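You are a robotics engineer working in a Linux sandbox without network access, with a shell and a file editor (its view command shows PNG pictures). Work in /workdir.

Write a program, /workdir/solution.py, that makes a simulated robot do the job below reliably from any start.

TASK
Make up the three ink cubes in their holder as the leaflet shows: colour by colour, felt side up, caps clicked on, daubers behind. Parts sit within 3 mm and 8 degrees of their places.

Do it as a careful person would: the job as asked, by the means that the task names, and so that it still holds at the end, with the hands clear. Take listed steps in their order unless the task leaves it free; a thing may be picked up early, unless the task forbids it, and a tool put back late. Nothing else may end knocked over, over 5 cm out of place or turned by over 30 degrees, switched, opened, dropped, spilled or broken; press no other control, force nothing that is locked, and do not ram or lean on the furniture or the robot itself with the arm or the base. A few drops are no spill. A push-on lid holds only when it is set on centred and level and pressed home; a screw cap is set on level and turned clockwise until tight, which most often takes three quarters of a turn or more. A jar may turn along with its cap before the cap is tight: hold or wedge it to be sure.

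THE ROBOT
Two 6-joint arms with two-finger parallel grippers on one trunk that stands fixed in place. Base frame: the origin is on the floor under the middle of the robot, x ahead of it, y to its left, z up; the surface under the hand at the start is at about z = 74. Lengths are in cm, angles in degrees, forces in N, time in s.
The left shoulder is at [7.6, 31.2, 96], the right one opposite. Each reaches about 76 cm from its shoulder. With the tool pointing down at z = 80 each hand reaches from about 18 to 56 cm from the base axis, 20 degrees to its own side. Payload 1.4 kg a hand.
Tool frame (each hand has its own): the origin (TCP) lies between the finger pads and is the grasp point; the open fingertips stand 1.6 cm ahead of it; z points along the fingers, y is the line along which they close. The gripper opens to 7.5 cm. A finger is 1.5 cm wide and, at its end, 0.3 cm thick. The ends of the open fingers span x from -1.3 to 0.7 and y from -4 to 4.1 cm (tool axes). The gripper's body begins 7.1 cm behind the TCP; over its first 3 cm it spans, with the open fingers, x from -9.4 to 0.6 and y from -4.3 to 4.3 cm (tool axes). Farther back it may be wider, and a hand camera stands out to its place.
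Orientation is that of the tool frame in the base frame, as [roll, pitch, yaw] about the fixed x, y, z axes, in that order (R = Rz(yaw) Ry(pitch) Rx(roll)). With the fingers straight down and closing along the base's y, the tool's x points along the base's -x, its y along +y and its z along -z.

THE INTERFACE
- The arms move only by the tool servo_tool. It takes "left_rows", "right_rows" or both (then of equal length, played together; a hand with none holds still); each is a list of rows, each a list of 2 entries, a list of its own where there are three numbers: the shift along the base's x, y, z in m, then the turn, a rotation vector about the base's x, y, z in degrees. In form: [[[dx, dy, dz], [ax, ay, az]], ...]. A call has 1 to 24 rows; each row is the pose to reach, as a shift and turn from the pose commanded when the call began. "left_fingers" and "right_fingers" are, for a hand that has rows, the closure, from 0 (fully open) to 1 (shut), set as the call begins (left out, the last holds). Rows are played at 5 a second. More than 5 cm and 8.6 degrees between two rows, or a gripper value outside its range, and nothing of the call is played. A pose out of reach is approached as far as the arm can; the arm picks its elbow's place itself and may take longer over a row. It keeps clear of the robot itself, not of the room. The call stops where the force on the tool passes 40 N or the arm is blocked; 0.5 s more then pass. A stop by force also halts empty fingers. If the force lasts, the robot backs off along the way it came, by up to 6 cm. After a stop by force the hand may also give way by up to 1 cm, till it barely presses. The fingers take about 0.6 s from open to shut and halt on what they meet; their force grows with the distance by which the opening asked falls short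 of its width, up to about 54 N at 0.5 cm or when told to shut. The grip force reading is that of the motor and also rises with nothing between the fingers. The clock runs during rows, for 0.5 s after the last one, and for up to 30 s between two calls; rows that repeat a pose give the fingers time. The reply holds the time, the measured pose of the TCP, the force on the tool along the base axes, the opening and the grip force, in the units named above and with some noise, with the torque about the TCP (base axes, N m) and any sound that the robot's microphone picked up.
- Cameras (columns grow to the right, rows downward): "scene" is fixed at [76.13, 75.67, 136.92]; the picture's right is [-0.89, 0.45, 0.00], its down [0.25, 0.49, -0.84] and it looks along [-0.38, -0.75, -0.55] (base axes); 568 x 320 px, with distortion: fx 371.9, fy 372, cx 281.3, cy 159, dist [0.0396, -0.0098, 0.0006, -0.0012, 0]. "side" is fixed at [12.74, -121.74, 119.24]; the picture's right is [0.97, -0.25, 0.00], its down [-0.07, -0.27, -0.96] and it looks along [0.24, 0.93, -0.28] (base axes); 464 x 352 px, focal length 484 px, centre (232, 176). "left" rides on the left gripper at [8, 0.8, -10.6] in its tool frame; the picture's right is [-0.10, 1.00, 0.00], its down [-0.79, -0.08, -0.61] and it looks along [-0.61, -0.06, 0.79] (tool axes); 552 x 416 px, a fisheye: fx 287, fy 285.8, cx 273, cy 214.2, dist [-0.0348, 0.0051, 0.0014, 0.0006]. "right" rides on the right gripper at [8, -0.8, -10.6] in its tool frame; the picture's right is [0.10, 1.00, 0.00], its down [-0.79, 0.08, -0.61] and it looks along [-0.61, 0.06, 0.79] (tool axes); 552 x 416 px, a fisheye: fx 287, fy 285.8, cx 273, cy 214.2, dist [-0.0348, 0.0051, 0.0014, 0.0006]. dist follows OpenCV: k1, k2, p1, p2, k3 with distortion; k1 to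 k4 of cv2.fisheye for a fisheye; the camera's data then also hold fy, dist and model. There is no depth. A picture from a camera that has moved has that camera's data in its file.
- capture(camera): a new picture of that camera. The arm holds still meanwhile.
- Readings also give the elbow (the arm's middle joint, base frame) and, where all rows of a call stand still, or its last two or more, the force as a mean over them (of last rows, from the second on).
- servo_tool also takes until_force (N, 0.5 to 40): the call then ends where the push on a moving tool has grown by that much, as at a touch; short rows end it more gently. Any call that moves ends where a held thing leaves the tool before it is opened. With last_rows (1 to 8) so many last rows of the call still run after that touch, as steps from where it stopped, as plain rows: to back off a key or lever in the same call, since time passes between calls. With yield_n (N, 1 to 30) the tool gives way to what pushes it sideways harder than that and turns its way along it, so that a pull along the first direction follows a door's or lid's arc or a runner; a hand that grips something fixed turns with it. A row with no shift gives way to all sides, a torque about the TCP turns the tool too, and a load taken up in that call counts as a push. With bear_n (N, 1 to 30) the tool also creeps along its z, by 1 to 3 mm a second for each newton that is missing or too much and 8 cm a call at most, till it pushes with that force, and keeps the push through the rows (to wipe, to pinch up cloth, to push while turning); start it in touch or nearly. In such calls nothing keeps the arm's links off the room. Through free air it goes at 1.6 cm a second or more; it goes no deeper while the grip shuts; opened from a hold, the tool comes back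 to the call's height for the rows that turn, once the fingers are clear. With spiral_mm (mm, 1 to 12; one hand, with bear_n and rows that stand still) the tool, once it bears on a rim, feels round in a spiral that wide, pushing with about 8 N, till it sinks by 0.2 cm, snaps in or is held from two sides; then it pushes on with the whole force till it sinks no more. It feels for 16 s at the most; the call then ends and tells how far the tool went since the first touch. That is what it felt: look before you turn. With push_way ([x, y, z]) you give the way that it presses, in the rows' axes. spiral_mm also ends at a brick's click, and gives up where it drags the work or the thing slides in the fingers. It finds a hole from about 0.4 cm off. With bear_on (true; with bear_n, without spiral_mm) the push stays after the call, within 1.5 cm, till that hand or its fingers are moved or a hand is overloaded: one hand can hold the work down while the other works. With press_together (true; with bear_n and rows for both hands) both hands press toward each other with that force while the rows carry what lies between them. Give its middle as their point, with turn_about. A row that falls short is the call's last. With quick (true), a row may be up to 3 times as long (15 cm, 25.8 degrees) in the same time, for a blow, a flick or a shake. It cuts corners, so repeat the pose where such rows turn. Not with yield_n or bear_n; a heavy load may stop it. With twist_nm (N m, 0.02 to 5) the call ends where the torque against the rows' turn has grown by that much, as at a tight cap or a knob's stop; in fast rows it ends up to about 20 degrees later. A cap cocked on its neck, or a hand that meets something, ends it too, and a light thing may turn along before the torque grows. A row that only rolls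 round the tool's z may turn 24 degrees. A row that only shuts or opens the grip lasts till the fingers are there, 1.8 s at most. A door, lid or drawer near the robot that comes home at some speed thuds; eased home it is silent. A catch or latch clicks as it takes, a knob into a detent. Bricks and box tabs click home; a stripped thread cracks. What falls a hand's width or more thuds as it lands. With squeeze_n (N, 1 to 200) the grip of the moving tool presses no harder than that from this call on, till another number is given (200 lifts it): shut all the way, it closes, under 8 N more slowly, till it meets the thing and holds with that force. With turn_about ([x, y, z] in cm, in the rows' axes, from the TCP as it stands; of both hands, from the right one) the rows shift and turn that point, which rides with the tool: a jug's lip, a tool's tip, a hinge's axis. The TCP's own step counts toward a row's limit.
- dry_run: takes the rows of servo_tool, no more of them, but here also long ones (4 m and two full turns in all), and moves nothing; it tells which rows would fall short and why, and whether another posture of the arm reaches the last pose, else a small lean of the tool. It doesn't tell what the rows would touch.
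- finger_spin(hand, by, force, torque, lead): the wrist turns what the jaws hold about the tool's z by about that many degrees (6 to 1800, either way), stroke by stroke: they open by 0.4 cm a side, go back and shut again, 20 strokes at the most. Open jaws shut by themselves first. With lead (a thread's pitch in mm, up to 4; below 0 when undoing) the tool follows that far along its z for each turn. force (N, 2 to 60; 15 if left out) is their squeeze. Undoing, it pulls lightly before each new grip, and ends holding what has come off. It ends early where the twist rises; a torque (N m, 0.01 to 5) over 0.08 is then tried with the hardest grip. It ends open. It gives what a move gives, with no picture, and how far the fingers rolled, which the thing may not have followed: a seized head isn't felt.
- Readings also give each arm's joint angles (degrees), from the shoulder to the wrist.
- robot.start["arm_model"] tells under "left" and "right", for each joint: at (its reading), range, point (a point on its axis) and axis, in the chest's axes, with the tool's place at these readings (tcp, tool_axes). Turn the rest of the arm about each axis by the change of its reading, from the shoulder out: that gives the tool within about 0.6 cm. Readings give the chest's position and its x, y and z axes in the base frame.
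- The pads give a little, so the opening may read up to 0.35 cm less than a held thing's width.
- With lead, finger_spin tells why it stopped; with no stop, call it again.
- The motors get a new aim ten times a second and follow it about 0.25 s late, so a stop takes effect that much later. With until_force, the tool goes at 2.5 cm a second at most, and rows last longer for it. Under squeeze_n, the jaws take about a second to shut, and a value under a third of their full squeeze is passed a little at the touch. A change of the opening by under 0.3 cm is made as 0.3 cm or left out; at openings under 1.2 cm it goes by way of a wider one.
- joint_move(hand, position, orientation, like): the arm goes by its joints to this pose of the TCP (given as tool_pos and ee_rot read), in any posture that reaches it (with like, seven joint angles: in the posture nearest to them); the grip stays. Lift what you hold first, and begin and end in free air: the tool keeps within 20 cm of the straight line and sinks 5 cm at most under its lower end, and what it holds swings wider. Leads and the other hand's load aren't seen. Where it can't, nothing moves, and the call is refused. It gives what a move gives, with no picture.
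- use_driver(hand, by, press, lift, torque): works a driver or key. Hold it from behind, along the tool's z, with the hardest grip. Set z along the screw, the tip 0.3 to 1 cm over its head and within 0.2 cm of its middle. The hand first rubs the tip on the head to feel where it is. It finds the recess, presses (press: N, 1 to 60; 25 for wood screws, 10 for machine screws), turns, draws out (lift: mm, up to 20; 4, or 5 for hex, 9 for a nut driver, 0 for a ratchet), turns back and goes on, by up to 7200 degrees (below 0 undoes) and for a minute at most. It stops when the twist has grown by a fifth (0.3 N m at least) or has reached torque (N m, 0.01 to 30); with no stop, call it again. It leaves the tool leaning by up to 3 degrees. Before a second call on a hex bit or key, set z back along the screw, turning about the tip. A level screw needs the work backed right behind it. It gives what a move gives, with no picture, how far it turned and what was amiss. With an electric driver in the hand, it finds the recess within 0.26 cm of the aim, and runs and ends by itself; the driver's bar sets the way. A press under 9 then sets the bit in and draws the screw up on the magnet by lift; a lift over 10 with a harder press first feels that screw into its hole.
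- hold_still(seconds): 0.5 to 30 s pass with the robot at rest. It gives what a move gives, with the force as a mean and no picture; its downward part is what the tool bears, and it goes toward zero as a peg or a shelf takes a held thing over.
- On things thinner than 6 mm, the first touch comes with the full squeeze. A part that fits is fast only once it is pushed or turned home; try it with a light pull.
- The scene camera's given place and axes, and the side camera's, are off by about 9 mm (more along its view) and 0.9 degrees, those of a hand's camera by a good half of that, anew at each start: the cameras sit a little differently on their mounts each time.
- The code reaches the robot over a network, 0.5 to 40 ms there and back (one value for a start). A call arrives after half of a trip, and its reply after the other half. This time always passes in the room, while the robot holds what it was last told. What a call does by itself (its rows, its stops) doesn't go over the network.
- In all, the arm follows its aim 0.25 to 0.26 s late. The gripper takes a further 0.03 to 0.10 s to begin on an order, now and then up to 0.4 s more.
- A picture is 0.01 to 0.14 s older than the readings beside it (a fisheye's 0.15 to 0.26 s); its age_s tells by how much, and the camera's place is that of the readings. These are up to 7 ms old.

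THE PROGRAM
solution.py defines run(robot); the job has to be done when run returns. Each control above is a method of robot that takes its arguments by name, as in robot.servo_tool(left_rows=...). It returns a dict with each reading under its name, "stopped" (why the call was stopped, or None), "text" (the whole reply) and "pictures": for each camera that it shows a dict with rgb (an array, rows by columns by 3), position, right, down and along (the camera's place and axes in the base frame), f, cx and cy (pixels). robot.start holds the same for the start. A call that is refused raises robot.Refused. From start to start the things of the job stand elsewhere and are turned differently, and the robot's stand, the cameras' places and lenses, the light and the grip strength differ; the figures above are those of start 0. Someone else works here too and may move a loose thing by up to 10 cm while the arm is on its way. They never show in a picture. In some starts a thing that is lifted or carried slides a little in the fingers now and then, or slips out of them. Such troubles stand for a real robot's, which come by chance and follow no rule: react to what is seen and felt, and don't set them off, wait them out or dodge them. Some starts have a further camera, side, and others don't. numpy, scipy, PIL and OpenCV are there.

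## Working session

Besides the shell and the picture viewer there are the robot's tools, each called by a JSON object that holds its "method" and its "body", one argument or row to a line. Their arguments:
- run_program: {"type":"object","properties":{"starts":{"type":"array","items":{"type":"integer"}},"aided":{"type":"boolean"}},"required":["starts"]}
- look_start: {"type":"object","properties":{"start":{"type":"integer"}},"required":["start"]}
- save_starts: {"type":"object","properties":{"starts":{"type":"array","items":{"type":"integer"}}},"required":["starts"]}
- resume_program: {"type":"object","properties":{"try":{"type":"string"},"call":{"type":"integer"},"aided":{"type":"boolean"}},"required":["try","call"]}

Start 0 reads:
t: 0.0
left_tool_pos: [24.84, 47.83, 99.99]
left_ee_rot: [179.4, 0.1, 180.0]
left_contact_force: [-0.7, 0.7, 0.3]
left_moment: [-0.02, -0.01, -0.04]
left_width: 7.49
left_gripper_force: 0.2
left_joint angles: [-37.3, 4.1, 0.0, 95.8, 79.6, 90.4, -37.2]
left_elbow: [9.1, 32.4, 122.28]
right_tool_pos: [27.37, -44.5, 101.21]
right_ee_rot: [-179.4, 0.1, 179.8]
right_contact_force: [0.4, -0.1, -0.1]
right_moment: [0.01, -0.01, -0.03]
right_width: 7.49
right_gripper_force: 0.0
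right_joint angles: [-29.1, 5.1, 0.0, 91.9, 82.5, 90.5, -28.9]
right_elbow: [9.8, -32.11, 122.28]
chest position: [-0.01, -0.0, 96.01]
chest axes: [[1.0, -0.0004, 0.0], [0.0004, 1.0, 0.0], [0.0, 0.0, 1.0]]
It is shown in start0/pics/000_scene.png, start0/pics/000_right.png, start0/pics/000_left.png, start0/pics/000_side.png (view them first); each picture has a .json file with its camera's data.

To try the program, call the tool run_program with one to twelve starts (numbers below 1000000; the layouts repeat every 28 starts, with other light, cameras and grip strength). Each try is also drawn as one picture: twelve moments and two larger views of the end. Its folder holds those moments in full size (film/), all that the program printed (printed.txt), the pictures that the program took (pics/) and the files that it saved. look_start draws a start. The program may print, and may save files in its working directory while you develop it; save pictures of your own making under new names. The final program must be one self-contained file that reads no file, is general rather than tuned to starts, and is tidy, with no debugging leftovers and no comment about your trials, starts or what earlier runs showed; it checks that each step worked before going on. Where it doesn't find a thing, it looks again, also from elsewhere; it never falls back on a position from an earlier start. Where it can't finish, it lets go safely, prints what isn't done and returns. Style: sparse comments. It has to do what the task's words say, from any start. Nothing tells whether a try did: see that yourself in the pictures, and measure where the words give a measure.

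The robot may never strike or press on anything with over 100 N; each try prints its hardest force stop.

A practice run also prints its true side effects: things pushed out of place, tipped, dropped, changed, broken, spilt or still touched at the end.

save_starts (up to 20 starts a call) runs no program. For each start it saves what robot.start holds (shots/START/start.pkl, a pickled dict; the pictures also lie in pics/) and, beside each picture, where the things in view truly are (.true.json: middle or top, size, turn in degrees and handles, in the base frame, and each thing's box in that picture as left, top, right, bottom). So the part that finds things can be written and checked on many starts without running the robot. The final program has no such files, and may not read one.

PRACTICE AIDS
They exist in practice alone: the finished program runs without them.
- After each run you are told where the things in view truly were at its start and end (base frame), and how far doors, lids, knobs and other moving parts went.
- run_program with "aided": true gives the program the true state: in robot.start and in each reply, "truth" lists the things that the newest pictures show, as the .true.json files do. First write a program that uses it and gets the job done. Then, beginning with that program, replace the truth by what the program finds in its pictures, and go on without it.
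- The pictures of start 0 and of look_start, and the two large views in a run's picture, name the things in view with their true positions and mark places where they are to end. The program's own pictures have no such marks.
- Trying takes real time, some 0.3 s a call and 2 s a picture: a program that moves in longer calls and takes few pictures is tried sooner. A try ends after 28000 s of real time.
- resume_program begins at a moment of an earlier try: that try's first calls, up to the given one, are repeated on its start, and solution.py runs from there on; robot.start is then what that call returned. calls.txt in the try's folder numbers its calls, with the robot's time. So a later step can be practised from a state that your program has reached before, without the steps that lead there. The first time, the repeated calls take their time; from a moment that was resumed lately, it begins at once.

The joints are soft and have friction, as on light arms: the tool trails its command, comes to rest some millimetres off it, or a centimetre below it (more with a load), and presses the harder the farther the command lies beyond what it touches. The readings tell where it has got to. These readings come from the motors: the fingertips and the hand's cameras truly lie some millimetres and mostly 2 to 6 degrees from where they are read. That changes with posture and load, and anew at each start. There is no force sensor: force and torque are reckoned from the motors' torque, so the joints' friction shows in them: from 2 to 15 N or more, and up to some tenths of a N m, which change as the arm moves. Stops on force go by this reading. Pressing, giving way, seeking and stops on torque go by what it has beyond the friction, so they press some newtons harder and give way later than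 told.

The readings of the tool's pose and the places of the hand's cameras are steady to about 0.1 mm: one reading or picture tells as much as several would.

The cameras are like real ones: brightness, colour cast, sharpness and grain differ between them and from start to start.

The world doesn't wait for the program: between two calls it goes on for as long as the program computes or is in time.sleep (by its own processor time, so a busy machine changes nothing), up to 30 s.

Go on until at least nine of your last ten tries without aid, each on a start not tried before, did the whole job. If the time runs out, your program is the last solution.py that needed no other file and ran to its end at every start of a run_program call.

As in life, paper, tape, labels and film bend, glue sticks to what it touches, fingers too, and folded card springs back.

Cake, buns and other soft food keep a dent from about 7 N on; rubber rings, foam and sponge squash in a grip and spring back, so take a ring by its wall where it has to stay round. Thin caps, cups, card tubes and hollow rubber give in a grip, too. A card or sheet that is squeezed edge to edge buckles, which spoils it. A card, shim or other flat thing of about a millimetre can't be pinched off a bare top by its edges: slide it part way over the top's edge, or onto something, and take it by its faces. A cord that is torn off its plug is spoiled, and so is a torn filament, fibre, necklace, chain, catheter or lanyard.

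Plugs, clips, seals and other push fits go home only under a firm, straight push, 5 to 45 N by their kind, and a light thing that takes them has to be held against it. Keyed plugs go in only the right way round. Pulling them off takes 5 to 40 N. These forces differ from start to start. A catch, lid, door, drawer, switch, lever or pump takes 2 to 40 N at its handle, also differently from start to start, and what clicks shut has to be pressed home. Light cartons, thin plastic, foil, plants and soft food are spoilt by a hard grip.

```bash
cd /workdir; ls -laR . | head -50; cat start0/pics/*.json; nproc; free -g; python3 -c "import cv2, scipy, numpy, sys; print(cv2.__version__, scipy.__version__, numpy.__version__, sys.version)"
```

```text
.:
total 16
drwxr-xr-x  4 agent agent 4096 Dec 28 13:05 .
drwxr-xr-x 22 root  root  4096 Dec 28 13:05 ..
drwxr-xr-x  2 agent agent 4096 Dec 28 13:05 pics
drwxr-xr-x  3 agent agent 4096 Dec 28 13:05 start0

./pics:
total 8
drwxr-xr-x 2 agent agent 4096 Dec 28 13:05 .
drwxr-xr-x 4 agent agent 4096 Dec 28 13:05 ..

./start0:
total 12
drwxr-xr-x 3 agent agent 4096 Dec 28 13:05 .
drwxr-xr-x 4 agent agent 4096 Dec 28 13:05 ..
drwxr-xr-x 2 agent agent 4096 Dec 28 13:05 pics

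./start0/pics:
total 1144
drwxr-xr-x 2 agent agent   4096 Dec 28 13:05 .
drwxr-xr-x 3 agent agent   4096 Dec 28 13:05 ..
-rw-r--r-- 1 agent agent    271 Jan  1  1970 000_left.json
-rw-r--r-- 1 agent agent 333272 Jan  1  1970 000_left.png
-rw-r--r-- 1 agent agent    273 Jan  1  1970 000_right.json
-rw-r--r-- 1 agent agent 278043 Jan  1  1970 000_right.png
-rw-r--r-- 1 agent agent    275 Jan  1  1970 000_scene.json
-rw-r--r-- 1 agent agent 296879 Jan  1  1970 000_scene.png
-rw-r--r-- 1 agent agent    195 Jan  1  1970 000_side.json
-rw-r--r-- 1 agent agent 232615 Jan  1  1970 000_side.png
{"position": [16.82, 48.53, 110.69], "right": [0.0965, 0.9952, 0.0114], "down": [0.785, -0.0831, 0.6139], "along": [0.6119, -0.0502, -0.7893], "f": 287.0, "cx": 273.0, "cy": 214.2, "fy": 285.8, "dist": [-0.0348, 0.0051, 0.0014, 0.0006], "model": "fisheye", "age_s": 0.17}{"position": [19.42, -45.14, 111.84], "right": [-0.0947, 0.9955, -0.0117], "down": [0.7851, 0.0819, 0.6138], "along": [0.612, 0.0489, -0.7894], "f": 287.0, "cx": 273.0, "cy": 214.2, "fy": 285.8, "dist": [-0.0348, 0.0051, 0.0014, 0.0006], "model": "fisheye", "age_s": 0.185}{"position": [76.13, 75.67, 136.92], "right": [-0.8923, 0.4514, 0.0], "down": [0.2475, 0.4893, -0.8363], "along": [-0.3775, -0.7462, -0.5483], "f": 371.9, "cx": 281.3, "cy": 159.0, "fy": 372.0, "dist": [0.0396, -0.0098, 0.0006, -0.0012, 0], "model": "radial", "age_s": 0.065}{"position": [12.74, -121.74, 119.24], "right": [0.9673, -0.2537, 0.0], "down": [-0.0702, -0.2676, -0.961], "along": [0.2438, 0.9295, -0.2767], "f": 483.6, "cx": 232.0, "cy": 176.0, "age_s": 0.1}2
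               total        used        free      shared  buff/cache   available
Mem:               3           0           3           0           0           3
Swap:              0           0           0
4.12.0 1.16.1 2.3.5 3.13.15 (main, Aug  5 2026, 12:25:43) [GCC 15.3.0]
```

View /workdir/start0/pics/000_scene.png

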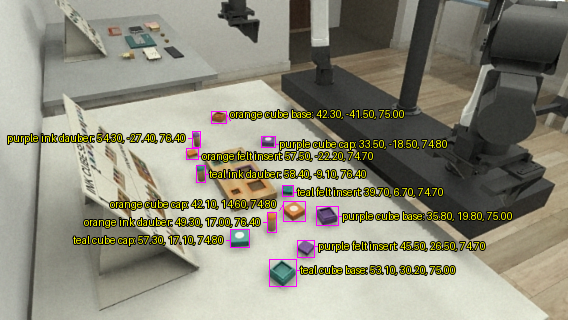

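View /workdir/start0/pics/000_right.png

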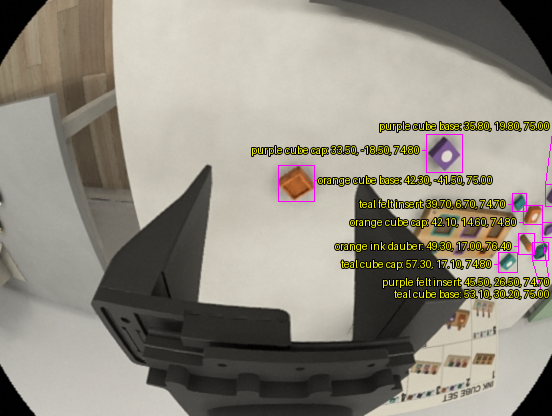

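View /workdir/start0/pics/000_left.png

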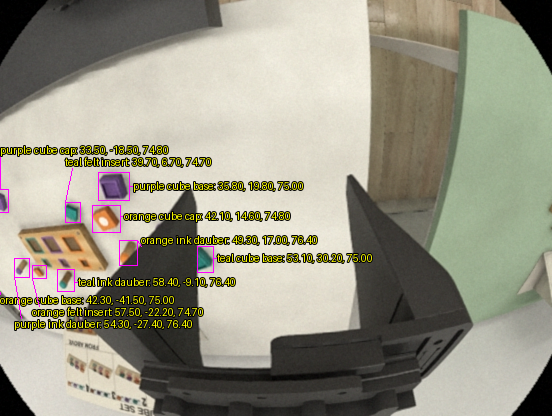

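View /workdir/start0/pics/000_side.png

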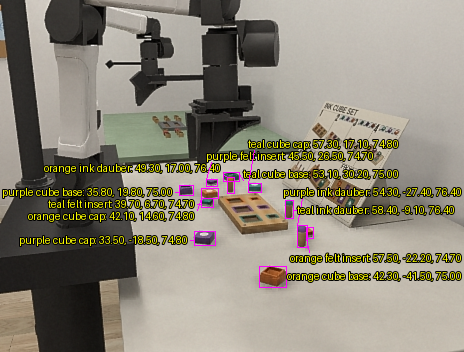

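{"method": "save_starts", "body": {
  "starts": [0,1,2,3,4,5,6,7,8,9,10,11,12,13,14,15,16,17,18,19]
}}

```text
shots/0: start.pkl, pics/000_scene.true.json, pics/000_right.true.json, pics/000_left.true.json, pics/000_side.true.json
shots/1: start.pkl, pics/000_scene.true.json, pics/000_right.true.json, pics/000_left.true.json, pics/000_side.true.json
shots/2: start.pkl, pics/000_scene.true.json, pics/000_right.true.json, pics/000_left.true.json, pics/000_side.true.json
shots/3: start.pkl, pics/000_scene.true.json, pics/000_right.true.json, pics/000_left.true.json, pics/000_side.true.json
shots/4: start.pkl, pics/000_scene.true.json, pics/000_right.true.json, pics/000_left.true.json, pics/000_side.true.json
shots/5: start.pkl, pics/000_scene.true.json, pics/000_right.true.json, pics/000_left.true.json, pics/000_side.true.json
shots/6: start.pkl, pics/000_scene.true.json, pics/000_right.true.json, pics/000_left.true.json, pics/000_side.true.json
shots/7: start.pkl, pics/000_scene.true.json, pics/000_right.true.json, pics/000_left.true.json, pics/000_side.true.json
shots/8: start.pkl, pics/000_scene.true.json, pics/000_right.true.json, pics/000_left.true.json, pics/000_side.true.json
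shots/9: start.pkl, pics/000_scene.true.json, pics/000_right.true.json, pics/000_left.true.json, pics/000_side.true.json
shots/10: start.pkl, pics/000_scene.true.json, pics/000_right.true.json, pics/000_left.true.json, pics/000_side.true.json
shots/11: start.pkl, pics/000_scene.true.json, pics/000_right.true.json, pics/000_left.true.json, pics/000_side.true.json
shots/12: start.pkl, pics/000_scene.true.json, pics/000_right.true.json, pics/000_left.true.json, pics/000_side.true.json
shots/13: start.pkl, pics/000_scene.true.json, pics/000_right.true.json, pics/000_left.true.json, pics/000_side.true.json
shots/14: start.pkl, pics/000_scene.true.json, pics/000_right.true.json, pics/000_left.true.json, pics/000_side.true.json
shots/15: start.pkl, pics/000_scene.true.json, pics/000_right.true.json, pics/000_left.true.json, pics/000_side.true.json
shots/16: start.pkl, pics/000_scene.true.json, pics/000_right.true.json, pics/000_left.true.json, pics/000_side.true.json
shots/17: start.pkl, pics/000_scene.true.json, pics/000_right.true.json, pics/000_left.true.json, pics/000_side.true.json
shots/18: start.pkl, pics/000_scene.true.json, pics/000_right.true.json, pics/000_left.true.json, pics/000_side.true.json
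shots/19: start.pkl, pics/000_scene.true.json, pics/000_right.true.json, pics/000_left.true.json, pics/000_side.true.json
```

{"method": "look_start", "body": {
  "start": 1
}}

```text
t: 0.0
left_tool_pos: [30.25, 14.08, 102.15]
left_ee_rot: [-179.8, -0.2, -180.0]
left_contact_force: [0.2, 0.0, -0.6]
left_moment: [0.01, 0.02, 0.0]
left_width: 7.5
left_gripper_force: 0.0
left_joint angles: [28.9, 13.1, 0.0, 80.5, 86.5, 89.8, 28.9]
left_elbow: [13.01, 26.1, 121.7]
right_tool_pos: [25.67, -46.35, 99.4]
right_ee_rot: [-179.2, -0.1, 179.5]
right_contact_force: [0.1, 0.2, -0.4]
right_moment: [0.02, 0.0, 0.0]
right_width: 7.5
right_gripper_force: 0.0
right_joint angles: [-33.8, 3.9, 0.0, 97.4, 78.4, 90.7, -33.3]
right_elbow: [9.1, -32.11, 122.29]
chest position: [0.01, 0.01, 95.99]
chest axes: [[1.0, -0.0004, 0.0], [0.0004, 1.0, 0.0], [0.0, 0.0, 1.0]]
pictures: runs/002_start1/pics/000_scene.png, runs/002_start1/pics/000_right.png, runs/002_start1/pics/000_left.png, runs/002_start1/pics/000_side.png
```

```bash
cd /workdir; ls shots/0 shots/0/pics runs/*; cat shots/0/pics/000_scene.true.json; echo; python3 -c "
import pickle
d=pickle.load(open('shots/0/start.pkl','rb'))
for k,v in d.items():
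    if k=='pictures':
        for c,p in v.items(): print(c,{a:(b if a!='rgb' else b.shape) for a,b in p.items()})
    else: print(k,repr(v))
"
```

```text
runs/002_start1:
pics

shots/0:
pics
start.pkl

shots/0/pics:
000_left.json
000_left.png
000_left.true.json
000_right.json
000_right.png
000_right.true.json
000_scene.json
000_scene.png
000_scene.true.json
000_side.json
000_side.png
000_side.true.json
{"time_s": 0.0, "things": [{"name": "orange cube base", "centre": [42.3, -41.5, 75.0], "size": [4.0, 4.0, 2.1], "yaw": 44.0, "tilt": 0, "foot_top_z": [74.0, 76.1], "box": [211, 111, 226, 123]}, {"name": "orange felt insert", "centre": [57.5, -22.2, 74.7], "size": [2.8, 2.8, 1.5], "yaw": 8.0, "tilt": 0, "foot_top_z": [74.0, 75.5], "box": [186, 148, 198, 159]}, {"name": "orange ink dauber", "centre": [49.3, 17.0, 76.4], "size": [2.2, 2.2, 4.8], "yaw": -2.0, "tilt": 0, "foot_top_z": [74.0, 78.7], "box": [267, 212, 276, 232]}, {"name": "purple cube base", "centre": [35.8, 19.8, 75.0], "size": [4.0, 4.0, 2.1], "yaw": -6.0, "tilt": 0, "foot_top_z": [74.0, 76.1], "box": [316, 206, 338, 225]}, {"name": "purple felt insert", "centre": [45.5, 26.5, 74.7], "size": [2.8, 2.8, 1.5], "yaw": 116.0, "tilt": 0, "foot_top_z": [74.0, 75.5], "box": [297, 240, 314, 257]}, {"name": "purple ink dauber", "centre": [54.3, -27.4, 76.4], "size": [2.2, 2.2, 4.8], "yaw": -81.0, "tilt": 0, "foot_top_z": [74.0, 78.7], "box": [192, 131, 200, 147]}, {"name": "teal cube base", "centre": [53.1, 30.2, 75.0], "size": [4.0, 4.0, 2.1], "yaw": 111.0, "tilt": 0, "foot_top_z": [74.0, 76.1], "box": [269, 259, 296, 286]}, {"name": "teal felt insert", "centre": [39.7, 6.7, 74.7], "size": [2.8, 2.8, 1.5], "yaw": -32.0, "tilt": 0, "foot_top_z": [74.0, 75.5], "box": [282, 185, 293, 196]}, {"name": "teal ink dauber",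 "centre": [58.4, -9.1, 76.4], "size": [2.2, 2.2, 4.8], "yaw": 4.0, "tilt": 0, "foot_top_z": [74.0, 78.7], "box": [196, 165, 205, 182]}, {"name": "orange cube cap", "centre": [42.1, 14.6, 74.8], "size": [4.0, 4.0, 1.6], "yaw": -79.0, "tilt": 0, "foot_top_z": [74.0, 75.6], "box": [283, 201, 305, 221]}, {"name": "purple cube cap", "centre": [33.5, -18.5, 74.8], "size": [4.0, 4.0, 1.6], "yaw": -119.0, "tilt": 0, "foot_top_z": [74.0, 75.6], "box": [261, 136, 275, 147]}, {"name": "teal cube cap", "centre": [57.3, 17.1, 74.8], "size": [4.0, 4.0, 1.6], "yaw": -111.0, "tilt": 0, "foot_top_z": [74.0, 75.6], "box": [230, 229, 249, 247]}]}
stopped None
text 't: 0.0\nleft_tool_pos: [24.84, 47.83, 99.99]\nleft_ee_rot: [179.4, 0.1, 180.0]\nleft_contact_force: [-0.7, 0.7, 0.3]\nleft_moment: [-0.02, -0.01, -0.04]\nleft_width: 7.49\nleft_gripper_force: 0.2\nleft_joint angles: [-37.3, 4.1, 0.0, 95.8, 79.6, 90.4, -37.2]\nleft_elbow: [9.1, 32.4, 122.28]\nright_tool_pos: [27.37, -44.5, 101.21]\nright_ee_rot: [-179.4, 0.1, 179.8]\nright_contact_force: [0.4, -0.1, -0.1]\nright_moment: [0.01, -0.01, -0.03]\nright_width: 7.49\nright_gripper_force: 0.0\nright_joint angles: [-29.1, 5.1, 0.0, 91.9, 82.5, 90.5, -28.9]\nright_elbow: [9.8, -32.11, 122.28]\nchest position: [-0.01, -0.0, 96.01]\nchest axes: [[1.0, -0.0004, 0.0], [0.0004, 1.0, 0.0], [0.0, 0.0, 1.0]]'
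t 0.0
left_tool_pos [24.84, 47.83, 99.99]
left_ee_rot [179.4, 0.1, 180.0]
left_contact_force [-0.7, 0.7, 0.3]
left_moment [-0.02, -0.01, -0.04]
left_width 7.49
left_gripper_force 0.2
left_joint angles [-37.3, 4.1, 0.0, 95.8, 79.6, 90.4, -37.2]
left_elbow [9.1, 32.4, 122.28]
right_tool_pos [27.37, -44.5, 101.21]
right_ee_rot [-179.4, 0.1, 179.8]
right_contact_force [0.4, -0.1, -0.1]
right_moment [0.01, -0.01, -0.03]
right_width 7.49
right_gripper_force 0.0
right_joint angles [-29.1, 5.1, 0.0, 91.9, 82.5, 90.5, -28.9]
right_elbow [9.8, -32.11, 122.28]
chest position [-0.01, -0.0, 96.01]
chest axes [[1.0, -0.0004, 0.0], [0.0004, 1.0, 0.0], [0.0, 0.0, 1.0]]
scene {'position': array([ 76.13,  75.67, 136.92]), 'right': array([-0.8923,  0.4514,  0.    ]), 'down': array([ 0.2475,  0.4893, -0.8363]), 'along': array([-0.3775, -0.7462, -0.5483]), 'f': 371.9, 'cx': 281.3, 'cy': 159.0, 'fy': 372.0, 'dist': array([ 0.0396, -0.0098,  0.0006, -0.0012,  0.    ]), 'model': 'radial', 'age_s': 0.065, 'rgb': (320, 568, 3)}
right {'position': array([ 19.42, -45.14, 111.84]), 'right': array([-0.0947,  0.9955, -0.0117]), 'down': array([0.7851, 0.0819, 0.6138]), 'along': array([ 0.612 ,  0.0489, -0.7894]), 'f': 287.0, 'cx': 273.0, 'cy': 214.2, 'fy': 285.8, 'dist': array([-0.0348,  0.0051,  0.0014,  0.0006]), 'model': 'fisheye', 'age_s': 0.185, 'rgb': (416, 552, 3)}
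left {'position': array([ 16.82,  48.53, 110.69]), 'right': array([0.0965, 0.9952, 0.0114]), 'down': array([ 0.785 , -0.0831,  0.6139]), 'along': array([ 0.6119, -0.0502, -0.7893]), 'f': 287.0, 'cx': 273.0, 'cy': 214.2, 'fy': 285.8, 'dist': array([-0.0348,  0.0051,  0.0014,  0.0006]), 'model': 'fisheye', 'age_s': 0.17, 'rgb': (416, 552, 3)}
side {'position': array([  12.74, -121.74,  119.24]), 'right': array([ 0.9673, -0.2537,  0.    ]), 'down': array([-0.0702, -0.2676, -0.961 ]), 'along': array([ 0.2438,  0.9295, -0.2767]), 'f': 483.6, 'cx': 232.0, 'cy': 176.0, 'age_s': 0.1, 'rgb': (352, 464, 3)}
arm_model {'left': {'at': [-37.3, 4.12, 0.0, 95.81, 79.57, 90.43, -37.24], 'range': [[-148.0, 173.0], [-88.0, 118.0], [0.0, 0.0], [2.0, 175.0], [-88.0, 88.0], [2.0, 178.0], [-118.0, 118.0]], 'point': [[6.0, 30.0, -4.09], [7.59, 31.21, 0.0], [7.59, 31.21, 0.0], [9.1, 32.36, 26.33], [29.12, 47.61, 28.02], [32.32, 50.04, 20.65], [29.18, 47.69, 17.09]], 'axis': [[0.0, 0.0, -1.0], [-0.6059, 0.7955, 0.0], [0.0, 0.0, 0.0], [-0.6059, 0.7955, 0.0], [-0.6059, 0.7955, 0.0], [0.7955, 0.6059, 0.0087], [-0.0024, -0.0113, 0.9999]], 'slides': [False, False, False, False, False, False, False], 'tcp': [24.81, 47.83, 3.98], 'tool_axes': [[-1.0, -0.001, -0.0024], [-0.001, 0.9999, 0.0113], [0.0024, 0.0113, -0.9999]]}, 'right': {'at': [-29.07, 5.14, 0.0, 91.91, 82.53, 90.49, -28.93], 'range': [[-148.0, 173.0], [-88.0, 118.0], [0.0, 0.0], [2.0, 175.0], [-88.0, 88.0], [2.0, 178.0], [-118.0, 118.0]], 'point': [[6.0, -30.0, -4.09], [7.75, -30.97, 0.0], [7.75, -30.97, 0.0], [9.81, -32.12, 26.29], [31.71, -44.29, 29.24], [35.21, -46.24, 21.87], [31.77, -44.36, 18.31]], 'axis': [[0.0, 0.0, 1.0], [0.4858, 0.8741, 0.0], [0.0, 0.0, 0.0], [0.4858, 0.8741, 0.0], [0.4858, 0.8741, 0.0], [-0.874, 0.4858, -0.0074],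 [0.0023, -0.0111, -0.9999]], 'slides': [False, False, False, False, False, False, False], 'tcp': [27.4, -44.49, 5.21], 'tool_axes': [[-1.0, 0.0025, -0.0023], [0.0025, 0.9999, -0.0111], [0.0023, -0.0111, -0.9999]]}}
```

{"method": "save_starts", "body": {
  "starts": [20,21,22,23,24,25,26,27,28,29,30,31,32,33,34,35,36,37,38,39]
}}

```text
shots/20: start.pkl, pics/000_scene.true.json, pics/000_right.true.json, pics/000_left.true.json, pics/000_side.true.json
shots/21: start.pkl, pics/000_scene.true.json, pics/000_right.true.json, pics/000_left.true.json, pics/000_side.true.json
shots/22: start.pkl, pics/000_scene.true.json, pics/000_right.true.json, pics/000_left.true.json, pics/000_side.true.json
shots/23: start.pkl, pics/000_scene.true.json, pics/000_right.true.json, pics/000_left.true.json, pics/000_side.true.json
shots/24: start.pkl, pics/000_scene.true.json, pics/000_right.true.json, pics/000_left.true.json, pics/000_side.true.json
shots/25: start.pkl, pics/000_scene.true.json, pics/000_right.true.json, pics/000_left.true.json, pics/000_side.true.json
shots/26: start.pkl, pics/000_scene.true.json, pics/000_right.true.json, pics/000_left.true.json, pics/000_side.true.json
shots/27: start.pkl, pics/000_scene.true.json, pics/000_right.true.json, pics/000_left.true.json, pics/000_side.true.json
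shots/28: start.pkl, pics/000_scene.true.json, pics/000_right.true.json, pics/000_left.true.json, pics/000_side.true.json
shots/29: start.pkl, pics/000_scene.true.json, pics/000_right.true.json, pics/000_left.true.json, pics/000_side.true.json
shots/30: start.pkl, pics/000_scene.true.json, pics/000_right.true.json, pics/000_left.true.json, pics/000_side.true.json
shots/31: start.pkl, pics/000_scene.true.json, pics/000_right.true.json, pics/000_left.true.json, pics/000_side.true.json
shots/32: start.pkl, pics/000_scene.true.json, pics/000_right.true.json, pics/000_left.true.json, pics/000_side.true.json
shots/33: start.pkl, pics/000_scene.true.json, pics/000_right.true.json, pics/000_left.true.json, pics/000_side.true.json
shots/34: start.pkl, pics/000_scene.true.json, pics/000_right.true.json, pics/000_left.true.json, pics/000_side.true.json
shots/35: start.pkl, pics/000_scene.true.json, pics/000_right.true.json, pics/000_left.true.json, pics/000_side.true.json
shots/36: start.pkl, pics/000_scene.true.json, pics/000_right.true.json, pics/000_left.true.json, pics/000_side.true.json
shots/37: start.pkl, pics/000_scene.true.json, pics/000_right.true.json, pics/000_left.true.json, pics/000_side.true.json
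shots/38: start.pkl, pics/000_scene.true.json, pics/000_right.true.json, pics/000_left.true.json, pics/000_side.true.json
shots/39: start.pkl, pics/000_scene.true.json, pics/000_right.true.json, pics/000_left.true.json, pics/000_side.true.json
```

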